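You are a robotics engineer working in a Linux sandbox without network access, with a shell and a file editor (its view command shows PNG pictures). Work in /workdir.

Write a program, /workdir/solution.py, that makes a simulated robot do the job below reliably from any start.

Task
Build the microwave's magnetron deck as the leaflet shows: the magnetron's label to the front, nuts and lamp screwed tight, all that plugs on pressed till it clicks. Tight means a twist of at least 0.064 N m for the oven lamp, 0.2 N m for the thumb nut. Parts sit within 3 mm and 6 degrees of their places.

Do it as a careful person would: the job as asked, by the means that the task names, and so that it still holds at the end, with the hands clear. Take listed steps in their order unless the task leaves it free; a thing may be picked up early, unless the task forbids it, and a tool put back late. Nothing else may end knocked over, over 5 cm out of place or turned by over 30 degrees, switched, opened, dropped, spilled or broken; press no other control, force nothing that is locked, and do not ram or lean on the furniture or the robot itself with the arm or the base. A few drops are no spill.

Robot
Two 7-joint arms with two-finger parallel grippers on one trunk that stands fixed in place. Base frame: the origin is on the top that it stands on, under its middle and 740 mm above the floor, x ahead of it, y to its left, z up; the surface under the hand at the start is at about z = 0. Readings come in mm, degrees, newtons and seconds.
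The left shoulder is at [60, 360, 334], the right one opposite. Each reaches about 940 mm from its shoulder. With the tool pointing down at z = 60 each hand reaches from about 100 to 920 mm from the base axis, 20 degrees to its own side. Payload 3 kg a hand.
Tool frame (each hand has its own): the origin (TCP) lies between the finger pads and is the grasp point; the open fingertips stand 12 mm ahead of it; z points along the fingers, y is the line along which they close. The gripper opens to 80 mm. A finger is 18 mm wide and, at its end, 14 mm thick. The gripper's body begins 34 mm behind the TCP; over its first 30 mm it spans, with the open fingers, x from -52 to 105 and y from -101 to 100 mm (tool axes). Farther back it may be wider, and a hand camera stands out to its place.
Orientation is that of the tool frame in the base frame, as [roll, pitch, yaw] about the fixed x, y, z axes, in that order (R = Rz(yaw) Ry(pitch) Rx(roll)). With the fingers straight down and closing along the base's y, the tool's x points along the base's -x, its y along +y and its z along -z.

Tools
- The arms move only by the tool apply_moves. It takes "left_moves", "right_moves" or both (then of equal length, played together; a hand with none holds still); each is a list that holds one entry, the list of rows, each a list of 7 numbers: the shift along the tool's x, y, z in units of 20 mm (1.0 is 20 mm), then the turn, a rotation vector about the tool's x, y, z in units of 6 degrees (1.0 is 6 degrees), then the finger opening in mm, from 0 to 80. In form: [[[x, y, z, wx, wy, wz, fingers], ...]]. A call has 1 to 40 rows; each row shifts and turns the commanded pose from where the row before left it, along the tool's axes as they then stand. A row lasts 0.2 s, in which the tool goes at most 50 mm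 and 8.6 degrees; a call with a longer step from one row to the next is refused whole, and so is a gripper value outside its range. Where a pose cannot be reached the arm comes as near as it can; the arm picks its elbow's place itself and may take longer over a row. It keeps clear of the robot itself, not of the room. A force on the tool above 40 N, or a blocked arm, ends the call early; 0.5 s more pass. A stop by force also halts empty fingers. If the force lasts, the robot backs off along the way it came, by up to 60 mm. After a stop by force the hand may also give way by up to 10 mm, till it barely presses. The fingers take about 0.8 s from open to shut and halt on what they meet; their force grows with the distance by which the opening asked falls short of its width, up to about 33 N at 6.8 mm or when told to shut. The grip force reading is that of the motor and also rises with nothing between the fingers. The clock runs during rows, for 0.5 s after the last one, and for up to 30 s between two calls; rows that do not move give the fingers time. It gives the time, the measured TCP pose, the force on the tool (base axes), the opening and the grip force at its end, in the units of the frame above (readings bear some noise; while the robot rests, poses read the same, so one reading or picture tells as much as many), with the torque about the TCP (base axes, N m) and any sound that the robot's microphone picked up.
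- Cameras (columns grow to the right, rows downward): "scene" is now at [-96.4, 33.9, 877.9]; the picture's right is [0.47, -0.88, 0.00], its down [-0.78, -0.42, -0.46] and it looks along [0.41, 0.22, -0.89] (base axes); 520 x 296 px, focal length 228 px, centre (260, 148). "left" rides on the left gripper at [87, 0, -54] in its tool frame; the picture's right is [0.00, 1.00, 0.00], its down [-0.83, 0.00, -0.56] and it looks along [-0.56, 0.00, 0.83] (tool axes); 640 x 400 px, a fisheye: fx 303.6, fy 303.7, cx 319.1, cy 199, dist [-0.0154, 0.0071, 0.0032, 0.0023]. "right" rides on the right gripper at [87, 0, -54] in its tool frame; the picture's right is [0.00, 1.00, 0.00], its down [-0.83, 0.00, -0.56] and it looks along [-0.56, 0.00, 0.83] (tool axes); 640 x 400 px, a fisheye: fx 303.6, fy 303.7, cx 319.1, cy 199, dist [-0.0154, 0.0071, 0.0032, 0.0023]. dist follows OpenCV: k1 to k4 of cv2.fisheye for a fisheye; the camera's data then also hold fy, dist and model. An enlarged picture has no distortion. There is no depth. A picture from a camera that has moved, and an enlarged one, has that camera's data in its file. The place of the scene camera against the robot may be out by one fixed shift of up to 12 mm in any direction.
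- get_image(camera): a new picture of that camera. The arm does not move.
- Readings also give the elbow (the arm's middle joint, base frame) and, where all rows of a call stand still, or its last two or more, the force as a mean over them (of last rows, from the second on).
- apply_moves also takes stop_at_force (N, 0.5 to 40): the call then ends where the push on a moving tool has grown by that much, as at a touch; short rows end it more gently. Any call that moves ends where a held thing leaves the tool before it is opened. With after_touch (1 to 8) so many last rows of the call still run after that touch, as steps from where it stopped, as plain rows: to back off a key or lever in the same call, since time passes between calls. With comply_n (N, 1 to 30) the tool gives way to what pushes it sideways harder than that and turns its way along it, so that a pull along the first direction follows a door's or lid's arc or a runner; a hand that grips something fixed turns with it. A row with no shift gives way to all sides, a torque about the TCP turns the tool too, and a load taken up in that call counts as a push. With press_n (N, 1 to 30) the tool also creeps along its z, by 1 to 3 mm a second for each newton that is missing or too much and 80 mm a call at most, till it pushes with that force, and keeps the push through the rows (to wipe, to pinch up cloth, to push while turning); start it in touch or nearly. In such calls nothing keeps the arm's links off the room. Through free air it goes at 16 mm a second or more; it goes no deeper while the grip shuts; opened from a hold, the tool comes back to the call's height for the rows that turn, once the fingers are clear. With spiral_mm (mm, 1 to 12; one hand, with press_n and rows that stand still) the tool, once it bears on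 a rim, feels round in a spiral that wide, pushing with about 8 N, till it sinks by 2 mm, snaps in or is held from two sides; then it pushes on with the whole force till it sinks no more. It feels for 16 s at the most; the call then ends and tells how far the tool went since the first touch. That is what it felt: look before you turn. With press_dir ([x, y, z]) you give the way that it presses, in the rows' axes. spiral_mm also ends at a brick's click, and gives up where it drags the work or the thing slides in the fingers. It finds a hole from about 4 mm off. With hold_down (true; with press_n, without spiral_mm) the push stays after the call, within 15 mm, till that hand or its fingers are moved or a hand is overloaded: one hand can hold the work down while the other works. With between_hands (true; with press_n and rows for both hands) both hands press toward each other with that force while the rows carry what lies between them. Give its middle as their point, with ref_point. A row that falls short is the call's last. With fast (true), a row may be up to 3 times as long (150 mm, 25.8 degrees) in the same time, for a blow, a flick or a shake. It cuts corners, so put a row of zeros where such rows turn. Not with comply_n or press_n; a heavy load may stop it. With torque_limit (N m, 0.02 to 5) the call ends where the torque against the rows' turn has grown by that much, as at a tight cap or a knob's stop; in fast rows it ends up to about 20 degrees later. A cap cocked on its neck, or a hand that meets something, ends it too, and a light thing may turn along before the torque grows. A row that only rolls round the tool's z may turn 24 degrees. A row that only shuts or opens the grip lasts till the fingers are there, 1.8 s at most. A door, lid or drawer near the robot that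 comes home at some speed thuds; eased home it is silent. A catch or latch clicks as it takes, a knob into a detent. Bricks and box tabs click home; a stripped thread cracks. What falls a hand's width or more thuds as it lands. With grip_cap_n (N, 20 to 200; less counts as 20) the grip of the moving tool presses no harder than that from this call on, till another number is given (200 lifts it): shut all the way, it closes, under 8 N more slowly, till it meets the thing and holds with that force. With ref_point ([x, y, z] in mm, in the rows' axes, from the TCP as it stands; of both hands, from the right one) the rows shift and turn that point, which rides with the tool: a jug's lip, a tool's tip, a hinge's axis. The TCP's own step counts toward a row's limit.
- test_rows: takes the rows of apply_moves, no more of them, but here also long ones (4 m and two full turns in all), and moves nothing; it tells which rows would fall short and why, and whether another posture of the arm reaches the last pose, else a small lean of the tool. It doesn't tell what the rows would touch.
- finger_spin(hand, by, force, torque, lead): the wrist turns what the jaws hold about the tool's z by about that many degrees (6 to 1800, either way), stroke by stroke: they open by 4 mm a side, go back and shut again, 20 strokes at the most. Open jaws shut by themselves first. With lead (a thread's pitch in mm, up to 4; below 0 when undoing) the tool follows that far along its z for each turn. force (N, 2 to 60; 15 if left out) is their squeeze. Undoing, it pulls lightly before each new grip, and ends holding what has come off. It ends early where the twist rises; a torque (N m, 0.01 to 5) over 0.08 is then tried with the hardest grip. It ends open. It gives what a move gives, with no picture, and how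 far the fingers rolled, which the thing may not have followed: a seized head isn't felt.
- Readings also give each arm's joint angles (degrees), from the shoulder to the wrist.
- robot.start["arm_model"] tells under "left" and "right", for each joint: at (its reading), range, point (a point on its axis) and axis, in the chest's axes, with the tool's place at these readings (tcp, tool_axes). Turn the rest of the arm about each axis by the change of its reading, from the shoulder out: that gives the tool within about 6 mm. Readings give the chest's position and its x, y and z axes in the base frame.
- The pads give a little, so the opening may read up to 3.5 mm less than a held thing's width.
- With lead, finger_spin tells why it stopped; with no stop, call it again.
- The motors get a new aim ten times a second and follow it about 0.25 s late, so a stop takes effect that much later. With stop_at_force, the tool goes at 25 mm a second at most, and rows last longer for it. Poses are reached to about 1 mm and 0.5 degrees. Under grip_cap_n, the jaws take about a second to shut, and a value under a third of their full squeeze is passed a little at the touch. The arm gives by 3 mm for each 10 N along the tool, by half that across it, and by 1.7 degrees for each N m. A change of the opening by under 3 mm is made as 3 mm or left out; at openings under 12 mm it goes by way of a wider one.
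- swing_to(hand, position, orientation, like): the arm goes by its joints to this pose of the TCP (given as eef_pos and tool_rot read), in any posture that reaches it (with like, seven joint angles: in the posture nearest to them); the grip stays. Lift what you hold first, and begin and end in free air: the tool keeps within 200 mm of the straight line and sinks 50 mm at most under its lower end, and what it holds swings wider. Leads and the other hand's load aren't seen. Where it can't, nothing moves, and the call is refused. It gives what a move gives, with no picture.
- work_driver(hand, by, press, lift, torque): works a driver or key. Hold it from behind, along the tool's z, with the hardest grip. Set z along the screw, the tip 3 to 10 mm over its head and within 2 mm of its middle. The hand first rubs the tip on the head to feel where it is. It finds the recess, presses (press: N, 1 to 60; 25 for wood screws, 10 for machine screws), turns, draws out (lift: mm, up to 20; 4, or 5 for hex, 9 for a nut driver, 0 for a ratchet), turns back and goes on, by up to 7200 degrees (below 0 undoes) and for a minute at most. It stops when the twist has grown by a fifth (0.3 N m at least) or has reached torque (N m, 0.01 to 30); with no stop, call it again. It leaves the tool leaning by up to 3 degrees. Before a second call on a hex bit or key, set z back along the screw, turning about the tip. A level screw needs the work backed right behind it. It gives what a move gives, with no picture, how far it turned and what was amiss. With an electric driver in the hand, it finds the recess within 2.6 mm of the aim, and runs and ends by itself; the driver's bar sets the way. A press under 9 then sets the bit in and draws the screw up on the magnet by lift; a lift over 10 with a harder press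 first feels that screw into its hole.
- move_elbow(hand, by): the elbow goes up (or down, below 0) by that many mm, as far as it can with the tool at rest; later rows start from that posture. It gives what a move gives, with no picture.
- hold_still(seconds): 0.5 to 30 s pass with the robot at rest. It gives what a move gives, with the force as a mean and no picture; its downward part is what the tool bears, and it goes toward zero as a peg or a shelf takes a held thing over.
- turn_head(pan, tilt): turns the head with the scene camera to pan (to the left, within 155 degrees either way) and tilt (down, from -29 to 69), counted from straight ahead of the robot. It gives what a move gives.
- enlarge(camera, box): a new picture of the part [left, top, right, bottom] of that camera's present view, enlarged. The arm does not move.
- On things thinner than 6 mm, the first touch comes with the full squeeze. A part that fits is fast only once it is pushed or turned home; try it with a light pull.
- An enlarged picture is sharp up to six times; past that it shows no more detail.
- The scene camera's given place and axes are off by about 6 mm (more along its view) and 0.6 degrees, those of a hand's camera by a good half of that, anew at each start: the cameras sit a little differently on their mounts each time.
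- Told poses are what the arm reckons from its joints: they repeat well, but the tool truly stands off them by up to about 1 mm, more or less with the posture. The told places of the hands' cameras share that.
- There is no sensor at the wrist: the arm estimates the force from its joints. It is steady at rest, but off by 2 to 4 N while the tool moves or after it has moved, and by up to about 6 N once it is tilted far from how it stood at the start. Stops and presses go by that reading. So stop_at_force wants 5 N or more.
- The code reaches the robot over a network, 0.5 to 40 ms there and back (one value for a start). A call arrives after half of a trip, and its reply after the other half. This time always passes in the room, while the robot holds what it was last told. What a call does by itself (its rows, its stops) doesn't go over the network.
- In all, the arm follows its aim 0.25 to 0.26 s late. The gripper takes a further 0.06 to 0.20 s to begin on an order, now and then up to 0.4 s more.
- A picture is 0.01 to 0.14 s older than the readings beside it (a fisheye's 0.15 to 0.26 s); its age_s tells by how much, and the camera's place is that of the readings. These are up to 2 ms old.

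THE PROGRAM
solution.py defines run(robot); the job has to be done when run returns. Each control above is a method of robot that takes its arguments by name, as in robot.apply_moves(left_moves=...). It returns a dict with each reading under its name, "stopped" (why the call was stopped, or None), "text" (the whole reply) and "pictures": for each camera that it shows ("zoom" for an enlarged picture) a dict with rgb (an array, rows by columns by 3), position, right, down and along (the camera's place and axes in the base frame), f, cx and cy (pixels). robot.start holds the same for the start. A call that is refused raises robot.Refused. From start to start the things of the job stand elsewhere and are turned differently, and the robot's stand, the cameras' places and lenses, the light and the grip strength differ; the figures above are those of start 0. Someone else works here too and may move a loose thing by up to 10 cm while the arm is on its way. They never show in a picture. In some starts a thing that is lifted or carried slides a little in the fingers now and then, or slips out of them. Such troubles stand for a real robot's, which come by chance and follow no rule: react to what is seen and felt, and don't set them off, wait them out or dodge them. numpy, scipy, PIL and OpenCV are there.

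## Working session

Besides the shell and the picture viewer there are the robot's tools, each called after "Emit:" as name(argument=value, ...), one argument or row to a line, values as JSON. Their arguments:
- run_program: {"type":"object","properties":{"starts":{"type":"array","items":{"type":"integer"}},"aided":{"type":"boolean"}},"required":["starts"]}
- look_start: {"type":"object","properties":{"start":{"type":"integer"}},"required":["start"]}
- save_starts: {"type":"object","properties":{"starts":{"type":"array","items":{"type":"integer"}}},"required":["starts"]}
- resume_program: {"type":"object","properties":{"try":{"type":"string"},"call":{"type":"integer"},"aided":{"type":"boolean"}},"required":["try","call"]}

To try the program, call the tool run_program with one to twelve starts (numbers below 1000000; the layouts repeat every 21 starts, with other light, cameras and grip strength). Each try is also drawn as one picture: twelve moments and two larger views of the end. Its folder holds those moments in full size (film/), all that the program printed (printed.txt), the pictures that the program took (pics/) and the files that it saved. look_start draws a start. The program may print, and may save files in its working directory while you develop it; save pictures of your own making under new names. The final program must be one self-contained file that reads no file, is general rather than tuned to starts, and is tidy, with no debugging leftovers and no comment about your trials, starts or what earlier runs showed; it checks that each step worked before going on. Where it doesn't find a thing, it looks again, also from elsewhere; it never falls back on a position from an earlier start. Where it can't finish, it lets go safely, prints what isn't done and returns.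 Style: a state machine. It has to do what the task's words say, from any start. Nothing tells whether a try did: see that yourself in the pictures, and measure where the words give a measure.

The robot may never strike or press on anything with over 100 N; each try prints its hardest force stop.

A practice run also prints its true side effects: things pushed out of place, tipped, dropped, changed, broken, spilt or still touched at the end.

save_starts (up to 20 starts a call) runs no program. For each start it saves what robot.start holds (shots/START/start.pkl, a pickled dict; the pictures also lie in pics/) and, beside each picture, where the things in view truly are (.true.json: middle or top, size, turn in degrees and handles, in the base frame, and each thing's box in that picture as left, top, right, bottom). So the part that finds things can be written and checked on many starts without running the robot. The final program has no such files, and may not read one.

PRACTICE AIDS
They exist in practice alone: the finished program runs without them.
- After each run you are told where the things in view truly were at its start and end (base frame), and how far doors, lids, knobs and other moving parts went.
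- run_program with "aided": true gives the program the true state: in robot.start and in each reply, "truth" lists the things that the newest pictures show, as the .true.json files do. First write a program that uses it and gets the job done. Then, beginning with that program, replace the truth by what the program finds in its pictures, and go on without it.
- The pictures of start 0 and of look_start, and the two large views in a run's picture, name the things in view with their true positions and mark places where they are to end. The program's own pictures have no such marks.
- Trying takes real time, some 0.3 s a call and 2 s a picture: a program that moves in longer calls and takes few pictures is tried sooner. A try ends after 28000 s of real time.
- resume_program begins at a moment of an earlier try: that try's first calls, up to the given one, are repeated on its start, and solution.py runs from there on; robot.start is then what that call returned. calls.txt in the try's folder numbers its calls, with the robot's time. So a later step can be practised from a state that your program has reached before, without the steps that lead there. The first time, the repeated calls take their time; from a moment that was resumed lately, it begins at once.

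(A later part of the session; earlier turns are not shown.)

```bash
cd /workdir/dev; cat src/d_arm.py src/e_body.py
```

```text
# ---------------------------------------------------------------------------
# The arms: kinematics and bulk
# ---------------------------------------------------------------------------

UPPER_ARM, ELBOW, FOREARM, WRIST, REACH = 316.0, 82.5, 384.0, 88.0, 207.0
LINKS = ((0, 0, 0), (0, -90, 0), (0, 90, UPPER_ARM), (ELBOW, 90, 0), (-ELBOW, -90, FOREARM), (0, 90, 0),
         (WRIST, 90, REACH))
JOINT_ZEROS = np.array([0, 0, 0, 0, 0, 180.0, 0])
JOINT_SENSES = {'left': np.array([-1, 1, -1, -1, -1, -1, -1]), 'right': np.array([1, 1, 1, -1, 1, -1, 1])}
HALF_TURN = np.diag([-1.0, -1.0, 1.0])
TWISTS = {degrees: turn(X, degrees)[:3, :3] for degrees in (-90, 0, 90)}

# Balls that cover the arm: link (-1 is the foot, 6 the tool), middle in that link's frame, radius.
ARM_BALLS = np.array([
    (-1, -85, 0, -290, 80), (-1, -5, 45, -310, 62), (-1, -5, -45, -310, 62), (-1, 0, 0, -250, 74),
    (0, 0, 0, -170, 64), (0, 0, -35, -85, 66), (0, 0, -65, 0, 68), (1, 0, 0, 0, 62), (1, 0, 0, 65, 68),
    (1, 0, -80, 45, 76), (2, 0, 0, -165, 68), (2, 0, 0, -95, 62), (2, 45, 35, -40, 62),
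    (3, 0, 0, -52, 64), (3, 0, 0, 52, 64), (3, -50, 45, 30, 62), (4, 0, 0, -275, 62), (4, 0, 15, -215, 60),
    (4, 0, 62, -160, 42), (4, 0, 85, -110, 38), (4, 0, 88, -55, 44), (4, 0, 72, 0, 58),
    (5, 0, 0, -5, 54), (5, 88, 28, 0, 56), (5, 88, -25, 0, 54), (6, 0, 0, -130, 49), (6, 0, 70, -122, 30),
    (6, 0, -70, -122, 30), (6, 93, 0, -64, 24), (6, 52, 0, -86, 20), (6, -38, 0, -60, 28),
    *[(6, 0, y, z, 32) for y in (-80, -40, 0, 40, 80) for z in (-55, -86)],
    *[(6, 0, y, -8, 23) for y in (-48, -24, 0, 24, 48)]], float)
FOOT, TRUNK, FOREARM_BALLS, OUTER_ARM, HAND_BALLS = slice(0, 5), slice(0, 13), slice(16, 20), slice(19, None), slice(28, None)


def about_z(radians):
    cosine, sine = np.cos(radians), np.sin(radians)
    axes = np.zeros(np.shape(radians) + (3, 3))
    axes[..., 0, 0], axes[..., 0, 1], axes[..., 1, 0], axes[..., 1, 1], axes[..., 2, 2] = cosine, -sine, sine, cosine, 1
    return axes


class Arm:
    """Joint angles are in degrees, as the robot reads them."""

    def __init__(self, side, limits):
        self.shoulder = np.array([60.0, 360.0 if side == 'left' else -360.0, 334.0])
        self.senses = JOINT_SENSES[side]
        self.low, self.high = np.array(limits, float).T
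        self.shunned = []

    def links(self, joints):
        """Origins and axes of the foot and the seven links; the last is the tool."""
        joints = np.radians(np.asarray(joints, float) * self.senses + JOINT_ZEROS)
        origins = [np.broadcast_to(self.shoulder, joints.shape[:-1] + (3,))]
        axes = [np.broadcast_to(np.eye(3), joints.shape[:-1] + (3, 3))]
        for index, (sideways, degrees, along) in enumerate(LINKS):
            turned = axes[-1] @ TWISTS[degrees] @ about_z(joints[..., index])
            origins.append(origins[-1] + axes[-1][..., 0] * sideways + turned[..., 2] * along)
            axes.append(turned)
        axes[-1] = axes[-1] @ HALF_TURN
        return np.stack(origins, -2), np.stack(axes, -3)

    def tool(self, joints):
        origins, axes = self.links(joints)
        return frame(origins[-1], axes[-1])

    def balls(self, joints, table=ARM_BALLS):
        """Middles and radii of the balls that cover the arm."""
        origins, axes = self.links(joints)
        link = table[:, 0].astype(int) + 1
        centres = origins[..., link, :] + (axes[..., link, :, :] @ table[:, 1:4, None])[..., 0]
        return np.concatenate([centres, np.broadcast_to(table[:, 4:], centres.shape[:-1] + (1,))], -1)

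    def postures(self, pose, step=3.0):
        """The joint angles that reach the pose, for the last joint in steps over its range."""
        last = np.radians(np.arange(self.low[6], self.high[6], step) * self.senses[6])
        sixth_axes = pose[:3, :3] @ HALF_TURN @ about_z(-last) @ TWISTS[-90]
        wrist = pose[:3, 3] - self.shoulder - REACH * pose[:3, 2] - WRIST * sixth_axes[..., 0]
        upper, lower = np.hypot(UPPER_ARM, ELBOW), np.hypot(FOREARM, ELBOW)
        found = []
        with np.errstate(invalid='ignore'):
            fourth = (np.arccos((upper ** 2 + lower ** 2 - (wrist ** 2).sum(-1)) / (2 * upper * lower))
                      + np.arctan2(UPPER_ARM, ELBOW) + np.arctan2(FOREARM, ELBOW) - 2 * np.pi)
            across = ELBOW - ELBOW * np.cos(fourth) - UPPER_ARM * np.sin(fourth)
            along = ELBOW * np.sin(fourth) - UPPER_ARM * np.cos(fourth) - FOREARM
            back = -np.einsum('nji,nj->ni', sixth_axes, wrist)
            lean = np.arcsin(back[:, 2] / across)
            for fifth in (lean, np.pi - lean):
                sixth = np.arctan2(along, across * np.cos(fifth)) - np.arctan2(back[:, 1], back[:, 0])
                outer = TWISTS[90] @ about_z(fourth) @ TWISTS[-90] @ about_z(fifth) @ TWISTS[90] @ about_z(sixth)
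                inner = sixth_axes @ outer.swapaxes(1, 2)
                for sign in BOTH:
                    found.append(np.column_stack([np.arctan2(sign * inner[:, 1, 2], sign * inner[:, 0, 2]),
                                                  sign * np.arccos(np.clip(inner[:, 2, 2], -1, 1)),
                                                  np.arctan2(sign * inner[:, 2, 1], -sign * inner[:, 2, 0]),
                                                  fourth, fifth, sixth, last]))
            middle = (self.low + self.high) / 2
            joints = ((np.degrees(np.vstack(found)) - JOINT_ZEROS) * self.senses - middle + 180) % 360 - 180 + middle
            return joints[self.margin(joints) > 3]

    def margin(self, joints):
        return np.minimum(joints - self.low, self.high - joints).min(-1)

    def strain(self, joints):
        """How awkward a posture is: near a joint's end, stretched out, wrung, or like one that was not reached."""
        room = np.minimum(joints - self.low, self.high - joints)
        return (4 * np.exp(-room / 7).sum(-1) + 4 * np.exp((28 - joints[..., 3]) / 10)
                + ((joints[..., [0, 2, 4]] / [110, 130, 90]) ** 2).sum(-1)
                + sum(6 * np.exp(-((joints - posture) ** 2).sum(-1) / 40 ** 2) for posture in self.shunned))

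    def nearest(self, pose, joints):
        """The posture for this pose that follows on from `joints`, or None."""
        found = self.postures(pose, 1.5)
        if not len(found):
            return None
        return found[np.argmin(((found - joints) ** 2).sum(1) + 30 * self.strain(found))]


CAMERA = frame((87, 0, -54), np.column_stack([Y, np.cross(unit((-0.5612, 0, 0.8277)), Y), unit((-0.5612, 0, 0.8277))]))
TIP = 12.25


@cache
def gripper_parts(opening):
    """The fingers, the body and the camera: each as its pose in the tool's frame and its boxes' low and high corners."""
    fingers = []
    for half, inner, outer, back, front in ((7.2, 0, 14.4, 0, TIP), (9, 0, 14.4, -5.5, 10.5), (9.3, 8.4, 19, -11, -5.5),
                                            (10, 11, 22.6, -17, -11), (10.5, 12.5, 26, -34, -17)):
        fingers += [((-half, opening / 2 + inner, back), (half, opening / 2 + outer, front)),
                    ((-half, -opening / 2 - outer, back), (half, -opening / 2 - inner, front))]
    body = [((-20.5, -102, -150), (20.5, 102, -34)), ((-53, -17, -80), (-20, 17, -42)), ((20, -7, -104), (82, 7, -66)),
            ((-45, -32, -160), (45, 32, -106))]
    camera = [((-13.3, -13.3, -24.7), (13.3, 13.3, 1.9))]
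    return [(pose, np.array(boxes, float)) for pose, boxes in ((np.eye(4), fingers), (np.eye(4), body), (CAMERA, camera))]


@cache
def gripper_corners(opening):
    ends = list(itertools.product((False, True), repeat=3))
    return [move(pose, np.where(ends, boxes[:, :1], boxes[:, 1:]).reshape(-1, 3)) for pose, boxes in gripper_parts(opening)]


@cache
def fingers_at(opening):
    solids = []
    outline = [(x * side, z) for side in BOTH for x, z in ((8.8, -5.5), (8.8, 9.3), (6.3, 11.8))]
    for side in BOTH:
        for colour, inner, outer in (('black', 0, 9.5), ('metal', 9.5, 14.35)):
            solids.append(Solid([(x, side * (opening / 2 + y), z) for x, z in outline for y in (inner, outer)], colour))
        sections = ((8.8, 8.4, 16, -5.5), (10.5, 18.5, 26, -23), (10.5, 12.5, 26, -34))
        solids.append(Solid([(x * k, side * (opening / 2 + y), z) for x, *ys, z in sections for y in ys for k in BOTH],
                            weight=0))
    return Kind('fingers', Shape(solids + [box(40, 202, (-105, -34), weight=0)], 0.7))


# ---------------------------------------------------------------------------
# What stands in the way
# ---------------------------------------------------------------------------

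def box_distance(offsets):
    """Signed distance from a box, given how far a point lies outside its sides along each axis."""
    outside = np.maximum(offsets, 0)
    return np.sqrt(np.einsum('...k,...k', outside, outside)) + np.minimum(offsets.max(-1), 0)


class Room:
    """The things as rough boxes, and the other arm, against which a whole arm with its load is checked."""

    def __init__(self, things, arm, other, load=None):
        self.arm, self.other = arm, other
        self.table = ARM_BALLS if load is None else np.vstack([ARM_BALLS, [(6, *point, 6) for point in load]])
        self.radii = self.table[:, 4]
        blocks = [(thing.pose @ pose, half) for thing in things for pose, half in thing.kind.shape.blocks]
        self.axes = np.hstack([pose[:3, :3] for pose, _ in blocks]).astype(np.float32)
        self.centres = np.concatenate([pose[:3, 3] @ pose[:3, :3] for pose, _ in blocks]).astype(np.float32)
        self.halves = np.concatenate([half for _, half in blocks]).astype(np.float32)

    def clearance(self, joints, with_hand=True):
        """The least room around the arm, for each posture."""
        centres = self.arm.balls(np.atleast_2d(joints), self.table)[..., :3]

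        def between(part, others, radii):
            own = centres[:, part]
            squares = (own ** 2).sum(-1)[..., None] + (others ** 2).sum(-1)[..., None, :] - 2 * own @ others.swapaxes(-1, -2)
            return (np.sqrt(np.maximum(squares, 0)) - self.radii[part, None] - radii).min((1, 2))

        moving = slice(TRUNK.stop - 3, None if with_hand else HAND_BALLS.start - 3)
        offsets = np.abs(centres[:, moving].astype(np.float32) @ self.axes - self.centres) - self.halves
        things = box_distance(offsets.reshape(*offsets.shape[:2], -1, 3)).min(-1)
        return np.min([(np.minimum(things, centres[:, moving, 2]) - self.radii[moving]).min(1),
                       between(slice(FOOT.stop, None), self.other[:, :3], self.other[:, 3]) - 10,
                       between(OUTER_ARM, centres[:, TRUNK], self.radii[TRUNK]) + 10,
                       between(HAND_BALLS, centres[:, FOREARM_BALLS], self.radii[FOREARM_BALLS]) + 20], axis=0)

    def passes(self, start, end, margin):
        """Whether the straight way between two postures keeps the margin, or what its ends have of it."""
        count = 3 + int((np.abs(end - start) @ [8, 8, 6, 6, 3, 3, 1.5]) / 25)
        room = self.clearance(np.linspace(start, end, count))
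        steps = np.arange(count)
        return bool((room >= np.minimum(margin, np.minimum(room[0] + 2 * steps, room[-1] + 2 * steps[::-1])) - 1).all())

    def route(self, start, end, margin, random):
        """Postures by way of which the arm gets from start to end, or None."""
        if self.passes(start, end, margin):
            return [end]
        raised = np.array([0, -25, 0, 130, 0, 75, 0])
        for spread in (20, 45, 70):
            stops = start + (end - start) * random.uniform(-0.1, 1.1, (400, 1))
            stops += (raised - stops) * [0, 1, 1, 1, 1, 1, 0] * random.uniform(0, spread / 60, (400, 1))
            stops += random.normal(0, spread, (400, 7)) * random.uniform(0.1, 0.8, (400, 1))
            stops = stops[self.arm.margin(stops) > 6]
            stops = np.vstack([start, end, stops[self.clearance(stops) > margin + 5][:120]])
            lengths = np.linalg.norm((stops[:, None] - stops) * [1.5, 1.5, 1.2, 1.2, 0.8, 0.8, 0.4], axis=2) + 15
            lengths[0, 1] = lengths[1, 0] = np.inf
            proven = set()
            for _ in range(250):
                before = dijkstra(lengths, indices=1, return_predecessors=True)[1]
                if before[0] < 0:
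                    break
                way = [0]
                while way[-1] != 1:
                    way.append(before[way[-1]])
                for a, b in itertools.pairwise(way):
                    if (a, b) not in proven and not self.passes(stops[a], stops[b], margin):
                        lengths[a, b] = lengths[b, a] = np.inf
                        break
                    proven.add((a, b))
                else:
                    return list(stops[way[1:]])
        return None


class Spot:
    """The things around one place in their true shapes, against which the gripper is checked."""

    def __init__(self, things, centre):
        points, planes = [np.zeros((1, 3))], [np.array([[0, 0, 1.0, 0]])]
        for thing in things:
            shape, local = thing.kind.shape, move(inv(thing.pose), centre)
            near = [s for s in shape.solids if s.distance(local) < 230]
            planes += [solid.planes @ inv(thing.pose) for solid in near]
            if near:
                points.append(move(thing.pose, shape.wires[np.linalg.norm(shape.wires - local, axis=1) < 230]))
        self.points = np.vstack(points).astype(np.float32)
        self.planes = np.vstack(planes).astype(np.float32)
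        self.firsts = np.cumsum([0] + [len(p) for p in planes[:-1]])

    def distance(self, points):
        heights = points.astype(np.float32) @ self.planes[:, :3].T + self.planes[:, 3]
        return np.maximum.reduceat(heights, self.firsts, axis=1).min(1)

    def clearance(self, pose, opening, cap=10.0):
        """The room around the fingers, and around the rest of the gripper."""
        room = []
        for (mount, boxes), corners in zip(gripper_parts(opening), gripper_corners(opening)):
            low, high = boxes[:, 0], boxes[:, 1]
            local = move(inv(pose @ mount).astype(np.float32), self.points)
            near = local[((local > low.min(0) - cap) & (local < high.max(0) + cap)).all(1)][:, None]
            room.append(min(self.distance(move(pose, corners)).min(),
                            box_distance(np.maximum(low - near, near - high)).min(initial=cap)))
        return room[0], min(room[1:])


# ---------------------------------------------------------------------------
# Moving and looking
# ---------------------------------------------------------------------------

DOWN = turn(Y, 180)
WIDE = 80.0
MARGIN = 18.0
PARKED = np.array([0.0, -35, -70, 115, -30, 80, 19])
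AIM = CAMERA @ turn(X, 8)


class Setback(Exception):
    """A step did not go as planned."""


def cheapest(options, rate, least=0.0):
    """The result with the lowest cost. Options are (first cost, option); `rate` gives (further cost, result) or None."""
    best = None
    for cost, option in sorted(options, key=lambda entry: entry[0]):
        if best and cost + least >= best[0]:
            break
        rated = rate(option)
        if rated and (best is None or cost + rated[0] < best[0]):
            best = (cost + rated[0], rated[1])
    return best


class Hand:
    def __init__(self, side, start):
        self.side = side
        self.arm = Arm(side, start['arm_model'][side]['range'])
        self.lens = {key: start['pictures'][side][key] for key in ('f', 'cx', 'cy')}
        self.correction = np.eye(4)
        self.mat = None
        self.asked = WIDE
        self.load = self.hold = None
        self.trail = []
        self.read(start)

    def read(self, reply):
        turned = Rotation.from_euler('xyz', reply[self.side + '_tool_rot'], degrees=True)
        self.pose = frame(reply[self.side + '_eef_pos'], turned.as_matrix())
        self.joints = np.array(reply[self.side + '_joint angles'], float)
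        self.opening = float(reply[self.side + '_opening'])
        self.force = np.array(reply[self.side + '_force'], float)
        self.torque = np.array(reply[self.side + '_torque'], float)
        if self.load:
            self.load.pose = self.pose @ self.hold


class Body:
    """The robot, and the things that it knows of."""

    def __init__(self, robot):
        self.robot = robot
        self.hands = [Hand(side, robot.start) for side in ('left', 'right')]
        self.active = self.hands[0]
        self.things = []
        self.heard = []
        self.random = np.random.default_rng(0)

    def call(self, control, **arguments):
        try:
            reply = getattr(self.robot, control)(**arguments)
        except self.robot.Refused as refusal:
            raise Setback(f'{control} was refused: {refusal}') from None
        if 'left_eef_pos' in reply:
            for hand in self.hands:
                hand.read(reply)
        return reply

    def known(self, kind):
        return [thing for thing in self.things if thing.kind is kind]

    def on_table(self, points, border=0.0):
        """Which points lie over the table. The leaflet stands in its middle, at the back."""
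        x, y, _ = np.moveaxis(move(inv(self.known(LEAFLET)[0].pose), points), -1, 0)
        return (np.abs(x) < 750 - border) & (y < np.where(np.abs(x) < 210, 10, 205) - border / 2) & (points[..., 0] > border - 110)

    def other(self, hand):
        return self.hands[hand is self.hands[0]]

    def room(self, hand, load=None, hold=None):
        """What the hand has to keep clear of once the other is parked."""
        if load is None:
            load, hold = hand.load, hand.hold
        other = self.other(hand)
        return Room([thing for thing in self.things if thing is not load], hand.arm, other.arm.balls(PARKED),
                    None if load is None else move(hold, load.kind.shape.outline))

    def travel(self, hand, goal):
        """Parks the other arm, and takes this one through free air to the posture."""
        other = self.other(hand)
        for each in self.hands:
            self.back_out(each)
        if np.abs(other.joints - PARKED).max() > 10:
            room = self.room(other)
            room.other = hand.arm.balls(hand.joints)
            self.swing(other, PARKED, room)
        self.active = hand
        self.swing(hand, goal, self.room(hand))

    def swing(self, hand, goal, room):
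        """Where the robot declines a swing close to itself, the tool is led along the same way."""
        way = room.route(hand.joints, goal, MARGIN, self.random)
        if way is None:
            hand.arm.shunned.append(goal)
            raise Setback('there is no free way for the arm')
        for start, end in zip([hand.joints, *way], way):
            count = int(np.ceil((np.abs(end - start) / [50, 50, 50, 50, 70, 70, 130]).max()))
            for joints in np.linspace(start, end, count + 1)[1:]:
                pose = hand.arm.tool(joints)
                turned = Rotation.from_matrix(pose[:3, :3]).as_euler('xyz', degrees=True)
                try:
                    reply = self.call('swing_to', hand=hand.side, position=pose[:3, 3].tolist(),
                                      orientation=turned.tolist(), like=joints.tolist())
                except Setback:
                    reply = self.glide(hand, *map(hand.arm.tool, np.linspace(hand.joints, joints, 9)[1:]), step=20)
                if reply['stopped'] or gap(hand.pose, pose)[0] > 12:
                    hand.arm.shunned.append(goal)
                    raise Setback(f'the arm did not get there: {reply["stopped"]}')

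    def glide(self, hand, *poses, step=30.0, degrees=7.0, **options):
        """Takes the tool straight from pose to pose, by at most `step` and `degrees` a row."""
        rows, here = [], hand.pose
        for pose in poses:
            distance, turned = gap(here, pose)
            count = max(1, int(np.ceil(max(distance / step, turned / degrees))))
            for a, b in itertools.pairwise(blend(here, pose, k / count) for k in range(count + 1)):
                change = inv(a) @ b
                rows.append([*(change[:3, 3] / 20).tolist(), *(rotvec(change) / 6).tolist(), float(hand.asked)])
            here = pose
        for first in range(0, len(rows), 40):
            reply = self.call('apply_moves', **{hand.side + '_moves': [rows[first:first + 40]]}, **options)
            if reply['stopped']:
                break
        return reply

    def feel(self, hand, *poses):
        """Glides slowly in among the things, through what should be free air, and notes the way back."""
        for pose in poses:
            hand.trail.append(hand.pose)
            if self.glide(hand, pose, step=5, degrees=2, stop_at_force=10)['stopped']:
                raise Setback('the hand met something')

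    def back_out(self, hand):
        """Goes back to free air by the way the hand came."""
        trail, hand.trail = hand.trail[::-1], []
        if trail and self.glide(hand, *trail, step=10, degrees=4)['stopped']:
            raise Setback('the hand was stopped on its way out')

    def stay(self, hand, rows, **options):
        return self.call('apply_moves', **{hand.side + '_moves': [[[0.0] * 6 + [float(hand.asked)]] * rows]}, **options)

    def open_to(self, hand, opening, **options):
        hand.asked = opening
        return self.stay(hand, 2, **options)

    def picture(self, hand, points, border=0.15, slop=0.6):
        """An enlarged picture of the points by the hand's camera."""
        self.call('hold_still', seconds=0.5)
        local = move(inv(hand.pose @ CAMERA @ hand.correction), points)
        off_axis = np.arctan2(np.linalg.norm(local[:, :2], axis=1), local[:, 2])[:, None]
        pixels = unit(local[:, :2]) * off_axis * hand.lens['f'] + [hand.lens['cx'], hand.lens['cy']]
        low, high = np.clip([pixels.min(0), pixels.max(0)], 0, [640, 400])
        half = int(np.clip((high - low).max() * (0.5 + border), 55, 165))
        column, row = np.clip((low + high) / 2, half, [640 - half, 400 - half]).astype(int).tolist()
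        reply = self.call('enlarge', camera=hand.side, box=[column - half, row - half, column + half, row + half])
        view = View(reply['pictures']['zoom'], hand)
        view.slop = slop
        view.cover = [Thing(fingers_at(round(hand.opening, 1)), hand.pose)]
        if hand.load:
            view.cover.append(Thing(hand.load.kind, hand.load.pose))
        other = self.other(hand)
        view.balls = np.vstack([hand.arm.balls(hand.joints)[:OUTER_ARM.start], other.arm.balls(other.joints)])
        return view

    def look(self, points, distance, rate_direction, hands=None, border=0.15):
        """Takes a camera to where it sees the points best, and returns its picture.

        rate_direction gives the cost of looking from a direction (from the points to the eye).
        """
        target = (points.min(0) + points.max(0)) / 2
        sights, rooms = {}, {hand: self.room(hand) for hand in hands or self.hands}
        options = []
        for index, direction in enumerate(DIRECTIONS):
            first = rate_direction(direction)
            for farther, roll in itertools.product((1.0, 1.4), range(0, 360, 30)):
                pose = frame(target + direction * distance * farther) @ align(Z, -direction) @ turn(Z, roll) @ inv(AIM)
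                for hand in rooms:
                    outward = unit((pose[:3, 3] - hand.arm.shoulder) * [1, 1, 0])
                    awkward = 2 * (1 + pose[2, 2]) + 0.4 * (1 + pose[:3, 0] @ outward) + 0.8 * (hand is not self.active)
                    options.append((first + awkward + 3 * (farther - 1), (hand, pose, (index, farther))))

        def rate(option):
            hand, pose, key = option
            eye = move(pose, CAMERA[:3, 3])
            if key not in sights:
                sights[key] = in_sight(eye, points, [thing for thing in self.things if thing.kind is not UNKNOWN])
            postures = hand.arm.postures(pose, 5)
            costs = hand.arm.strain(postures) + np.abs(postures - hand.joints).mean(1) / 50
            for k in np.argsort(costs)[:5:2]:
                if rooms[hand].clearance(postures[k])[0] > MARGIN + 12:
                    balls = np.vstack([hand.arm.balls(postures[k])[:OUTER_ARM.start], rooms[hand].other])
                    seen = sights[key] & in_sight(eye, points, (), balls)
                    return costs[k] + 10 * (1 - seen.mean()), (hand, postures[k])
            return None

        best = cheapest(options, rate, 2.0)
        if best is None:
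            raise Setback('no place to look from')
        hand, joints = best[1]
        self.travel(hand, joints)
        if hand.asked != WIDE and not hand.load:
            self.open_to(hand, WIDE)
        return self.picture(hand, points, border)
```

```bash
cd /workdir/dev; cat src/f_plan.py src/g_steps.py
```

```text
# ---------------------------------------------------------------------------
# Choosing how to hold a thing
# ---------------------------------------------------------------------------

LEANS = (0, 7, 13, 18, 24, 32, 39, 45, 51, 58, 68, 80, 90, 105, 120, 135)
DEPTHS = (2, 5, 8, 11, 14, 17)
EXIT_STEPS = [((0, 0, 1), -1.0), *[((*side, up), 0.3 - 0.8 * up) for up in (1, 0) for side in ((1, 0), (0, 1), (0, -1), (-1, 0))]]
PROBES = np.array([(x, y, -34) for x in (-20, 20) for y in (-101, -50, 0, 50, 101)]
                  + [(x, y, z) for x, z in ((-52, -43), (96, -46), (76, -60)) for y in (-13, 13)], float)
PAD = np.array(list(itertools.product(np.linspace(-8, 8, 9), [0], np.linspace(-5, 12, 18))))


@dataclass(eq=False)
class Grip:
    """`tool` is the tool's pose in the thing's frame."""
    tool: np.ndarray
    width: float
    lean: float


@dataclass(eq=False)
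class Stance:
    """How a hand gets at a thing: from the posture `joints` in free air, along `way` to the posture `inner`.

    `at` is the thing's pose there, in that one of its like-looking turns to which the grip refers.
    """
    hand: Hand
    joints: np.ndarray
    way: list
    inner: np.ndarray
    opening: float
    at: np.ndarray


@cache
def grips_of(kind):
    """(cost, grip) for each way to hold a thing of this kind."""
    grips, signs = [], BOTH if kind.fold == 1 else (1,)
    for (middle, axis, width, cost), sign, depth in itertools.product(kind.grips, signs, DEPTHS):
        upright = frame(middle, np.column_stack([np.cross(sign * axis, -Z), sign * axis, -Z]))
        for lean in {side * degrees for degrees in LEANS for side in BOTH}:
            tool = upright @ turn(Y, lean) @ shift(z=-depth)
            covered = kind.shape.distance(move(tool, PAD + Y * (width / 2 - 1)), 2) < 0
            spare = min(kind.shape.distance(move(tool, PAD * 1.12 + Y * side * (width / 2 + 3)), 3).min() for side in BOTH)
            if spare > 0.6 and (covered.mean() > 0.2 or depth <= 11):
                grips.append((cost + (depth / 8) ** 2 + abs(lean) / 25, Grip(tool, width, lean)))
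    return grips


class Site:
    """A thing in one pose, and the ways in which the hands can get at it there.

    `rise` is how far the thing must go straight up to come free; `slant` is the sine by which the pads may lean.
    A round thing is tried at every `notch` degrees.
    """

    def __init__(self, body, thing, pose, rise, slant=0.1, notch=15):
        self.body, self.kind, self.rise, self.slant = body, thing.kind, rise, slant
        self.poses = pose @ self.kind.turns
        if self.kind.fold == ROUND:
            pose = level(pose, self.kind.axis)
            self.poses = np.array([pose @ side @ turn(self.kind.axis, -degrees)
                                   for side in self.kind.turns[::ROUND] for degrees in np.arange(0, 360, notch)])
        self.others = [other for other in body.things if other is not thing]
        self.here = Thing(self.kind, pose)
        self.spot = Spot(self.others + [self.here], self.here.middle)
        self.around = Spot(self.others, self.here.middle)
        for name in ('clear_turns', 'fit', 'room', 'stance'):
            setattr(self, name, cache(getattr(self, name)))

    def clear_turns(self, grip):
        """The thing's turns in which the gripper is about level, points down, and has no corner in anything."""
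        tools = self.poses @ grip.tool
        turns = np.flatnonzero((tools[:, 2, 2] < -0.1) & (np.abs(tools[:, 2, 1]) < self.slant))
        probes = PROBES @ tools[turns, :3, :3].swapaxes(1, 2) + tools[turns, None, :3, 3]
        return turns[self.spot.distance(probes.reshape(-1, 3)).reshape(-1, len(PROBES)).min(1) > 0]

    def options(self, grip, hand):
        """(first cost, turn) for each turn in which this hand may be able to apply the grip."""
        turns = self.clear_turns(grip)
        tools = self.poses[turns] @ grip.tool
        wrists = np.linalg.norm(tools[:, :3, 3] - tools[:, :3, 2] * REACH - hand.arm.shoulder, axis=1)
        outward = unit((self.here.middle - hand.arm.shoulder) * [1, 1, 0])
        costs = 2 * (1 + tools[:, 2, 2]) + 12 * tools[:, 2, 1] ** 2 + 0.2 * (1 + tools[:, :3, 0] @ outward)
        return [(cost, index) for cost, index, wrist in zip(costs, turns, wrists) if 120 < wrist < 805]

    def tightness(self, pose, opening, width):
        """The cost of the gripper's being close to things, or None if it touches them."""
        fingers, rest = self.spot.clearance(pose, opening)
        if fingers < 0.8 or rest < 1.5:
            return None
        fingers = min(fingers, self.around.clearance(pose, width)[0])
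        return None if fingers < 0.8 else 3 * np.exp((0.8 - fingers) / 1.5) + 4 * np.exp((1.5 - rest) / 3)

    def fit(self, grip, index):
        """The cost of this grip in this turn, and how wide the fingers can open there; or None."""
        for extra, spare in ((0, 14), (0.8, 9), (2, 5)):
            opening = min(WIDE, grip.width + spare)
            tight = self.tightness(self.poses[index] @ grip.tool, opening, grip.width)
            if tight is not None:
                return extra + tight, opening
        return None

    def room(self, grip, hand):
        return Room(self.others + [self.here], hand.arm, self.body.other(hand).arm.balls(PARKED),
                    move(inv(grip.tool), self.kind.shape.outline))

    def stance_in(self, grip, hand, index):
        """The best (cost, stance) for this grip and hand in this turn, or None."""
        if not self.fit(grip, index):
            return None
        (tight, opening), pose, room = self.fit(grip, index), self.poses[index] @ grip.tool, self.room(grip, hand)
        postures = hand.arm.postures(pose, 4)
        costs = hand.arm.strain(postures) + np.abs(postures - hand.joints).mean(1) / 120
        ranked = np.argsort(costs)[:40]
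        ranked = ranked[room.clearance(postures[ranked], with_hand=False) > 5] if len(ranked) else ranked
        for k in ranked[:9:4]:
            found = self.way_out(pose, opening, grip, postures[k], room)
            if found:
                return tight + costs[k] + found[0], Stance(hand, *found[1:], postures[k], opening, self.poses[index])
        return None

    def stance(self, grip, hand):
        """The best (cost, stance) for this grip and hand, or None."""
        return cheapest(self.options(grip, hand), lambda index: self.stance_in(grip, hand, index), 1.5)

    def way_out(self, pose, opening, grip, joints, room):
        """Cost, posture in free air, and the way from there to the pose; or None. It is sought upward first."""
        free = frame(unit(Z - pose[2, 1] * pose[:3, 1]) * self.rise) @ pose
        if any(min(self.spot.clearance(blend(pose, free, share), opening)) < 0.6 for share in (0.3, 0.6, 1)):
            return None
        load = move(inv(grip.tool), self.kind.shape.outline)
        outward = unit((pose[:3, 3] - room.arm.shoulder) * [1, 1, 0])
        axes = 30 * np.array([outward, np.cross(Z, outward), Z])
        order = itertools.count()
        queue, tried = [(0.0, next(order), [(0, 0, 0), (0, 0, 0)], joints)], set()
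        while queue and len(tried) < 36:
            rank, _, cells, before = heapq.heappop(queue)
            if cells[0] in tried:
                continue
            tried.add(cells[0])
            here, halfway = (frame(cell @ axes) @ free for cell in (np.array(cells[0]), np.mean(cells[:2], axis=0)))
            if cells[0] != cells[1] and any(min(*self.spot.clearance(p, opening), self.around.distance(move(p, load)).min()) < 1.5
                                            for p in (here, halfway)):
                continue
            posture = room.arm.nearest(here, before)
            if posture is None or np.abs(posture - before).max() > 35 or room.clearance(posture, False)[0] < 3:
                continue
            if cells[0][2] and room.clearance(posture)[0] > MARGIN - 4:
                steps = np.diff(cells, axis=0)
                bends = [cell for cell, a, b in zip(cells[1:], steps, steps[1:]) if (a != b).any()]
                return (0.7 * np.abs(steps[:, :2]).sum() + 0.5 * room.arm.strain(posture), posture,
                        [frame(cell @ axes) @ free for cell in np.array([cells[0], *bends])] + [pose])
            for step, price in EXIT_STEPS:
                heapq.heappush(queue, (rank + price, next(order), [tuple(np.add(cells[0], step)), *cells], posture))
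        return None


def level(pose, axis):
    """A round thing's pose, turned about its axis till one of its other axes is level."""
    along = pose[:3, :3] @ axis
    sideways = unit(np.cross(Z if abs(along[2]) < 0.999 else X, along))
    return frame(pose[:3, 3], np.column_stack([along, sideways, np.cross(along, sideways)] if axis is X
                                              else [np.cross(sideways, along), sideways, along]))


def best_grip(sites, hands, penalty=lambda grip, hand: 0):
    """The cheapest (cost, (grip, stances)) with which one hand can hold the thing at all of the sites, or None."""
    options = []
    for (cost, grip), hand in itertools.product(grips_of(sites[0].kind), hands):
        firsts = [min((first for first, _ in site.options(grip, hand)), default=None) for site in sites]
        if None not in firsts:
            options.append((cost + sum(firsts) + penalty(grip, hand), (grip, hand, sum(firsts))))

    def rate(option):
        grip, hand, counted = option
        found = []
        for site in sites:
            found.append(site.stance(grip, hand))
            if not found[-1]:
                return None
        return sum(cost for cost, _ in found) - counted, (grip, [stance for _, stance in found])

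    return cheapest(options, rate, 2.5 * len(sites))


def best_stroke(site, hands):
    """The cheapest (cost, (grip, stance, degrees)) by which a hand can turn a round thing clockwise, or None."""
    count = len(site.poses)
    notch, options = 360 / count, []
    for (cost, grip), hand in itertools.product(grips_of(site.kind), hands):
        firsts = {index: first for first, index in site.options(grip, hand)} if abs(grip.lean) < 35 else {}
        for index, first in firsts.items():
            run = list(itertools.takewhile(firsts.__contains__, (index + np.arange(int(120 / notch) + 1)) % count))
            if len(run) > 1:
                hoped = 300 / (notch * (len(run) - 1))
                options.append((cost + first + hoped, (grip, hand, run, hoped)))

    def rate(option):
        grip, hand, run, hoped = option
        fits = list(itertools.takewhile(bool, (site.fit(grip, index) for index in run)))
        found = (len(fits) - 1) * notch > 3.5 and site.stance_in(grip, hand, run[0])
        if not found:
            return None
        cost, stance = found
        posture, rated = stance.inner, []
        for k in range(1, len(fits)):
            before, posture = posture, hand.arm.nearest(site.poses[run[k]] @ grip.tool, posture)
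            if (posture is None or np.abs(posture - before).max() > 12 + 2 * notch
                    or site.room(grip, hand).clearance(posture, False)[0] < 5):
                break
            tight = max(fit[0] for fit in fits[:k + 1]) - fits[0][0]
            rated.append((cost + tight + hand.arm.strain(posture) + 300 / (notch * k) - hoped, k))
        if not rated:
            return None
        cost, notches = min(rated)
        stance.opening = min(grip.width + 9, *(fit[1] for fit in fits[:notches + 1]))
        return cost, (grip, stance, notches * notch)

    return cheapest(options, rate, 8.0)


def free_places(body, thing, count=8):
    """Places on the table with much room around them, and far apart."""
    places = np.array(list(itertools.product(range(130, 620, 20), range(-800, 801, 20), [0.0])))
    room = np.min([box_distance(np.abs(move(inv(other.pose @ pose), places + [0, 0, 8])) - half)
                   for other in body.things if other is not thing for pose, half in other.kind.shape.blocks], axis=0)
    reaches = np.sort([np.linalg.norm((places - hand.arm.shoulder)[:, :2], axis=1) for hand in body.hands], axis=0)
    room -= thing.kind.shape.radius
    worth = np.where((room > 8) & body.on_table(places, 120), np.minimum(room, 110) + 50 * (reaches[1] < 680), -np.inf)
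    worth -= np.maximum(np.abs(reaches[0] - 450) - 100, 0) / 3 + np.linalg.norm(places - thing.middle, axis=1) / 20
    chosen = []
    while len(chosen) < count and np.isfinite(worth.max()):
        chosen.append(places[worth.argmax()])
        worth[np.linalg.norm(places - chosen[-1], axis=1) < 110] = -np.inf
    return chosen


def stopover(body, thing, goal, reach):
    """The cheapest plan that lays the thing down where it can be taken up again as the goal wants it, or None.

    `reach` gives the (cost, plan) by which the thing gets to a site. If there is no such place, the thing is laid on
    another side, from which there may be.
    """
    kind = thing.kind
    downs = sorted(kind.downs, key=lambda down: angle(kind.nearest(kind.resting(down), thing.pose)[2, :3], thing.pose[2, :3]))
    downs = [down for down in downs if kind.stands(down)]
    plans, others = [], []
    for place in free_places(body, thing):
        for yaw, down in itertools.product(body.random.permutation(np.arange(0, 360, 45)), downs[:3]):
            if yaw >= kind.period(down):
                continue
            site = Site(body, thing, frame(place) @ turn(Z, yaw) @ kind.resting(down), 15)
            there = reach(site)
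            onward = there and best_grip([goal, site], body.hands)
            if there:
                (plans if onward else others).append((there[0] + (onward[0] if onward else 20 * (down is downs[0])), there[1]))
            if len(plans) >= 3:
                return min(plans, key=lambda plan: plan[0])
    return min(plans or others, key=lambda plan: plan[0], default=None)


# ---------------------------------------------------------------------------
# The leaflet's steps
# ---------------------------------------------------------------------------

@dataclass(eq=False)
class Step:
    """A part goes on its base at `seat` (in the base's frame); they first meet with the part `entry` mm higher.

    press: the push in N that makes it click home.  twist: the torque in N m to which it is screwed.
    """
    kind: Kind
    base: Kind
    seat: np.ndarray
    entry: float
    press: float = 0.0
    twist: float = 0.0
    start: float = 0.0
    part: Thing = None
    done: bool = False


def leaflet_steps():
    return [*[Step(GROMMET, DECK, shift(65, 68 * side, 12), 32) for side in BOTH],
            Step(GASKET, DECK, shift(-110, 0, 36), 3.2),
            Step(MAGNETRON, DECK, shift(-110, 0, 40.3), 20),
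            Step(MOTOR, DECK, shift(65, 0, 24), 20),
            *[Step(NUT, DECK, shift(-110, 75 * side, 43.3), 15.3, twist=0.2, start=10) for side in BOTH],
            *[Step(NUT, DECK, shift(65, 68 * side, 27.8), 16.2, twist=0.2, start=10) for side in BOTH],
            Step(LID, MAGNETRON, shift(-16, 0, 77), 8, press=20),
            Step(CUTOUT, MAGNETRON, shift(30, 0, 55), 6, press=20),
            Step(DUCT, DECK, shift(-18, 0, 12), 15, press=20),
            Step(WHEEL, MOTOR, shift(0, 0, 39.8), 14, press=20),
            Step(RELAY, DECK, shift(165, -5, 24), 8, press=20),
            Step(FUSE, DECK, shift(165, -66, 21.4), 9, press=20),
            Step(CAPACITOR, DECK, shift(165, 60, 12), 22, press=20),
            Step(BOOT, CAPACITOR, shift(0, 0, 79.4), 10, press=20),
            Step(LAMP, DECK, shift(-190, -50, 14), 18, twist=0.064)]
```

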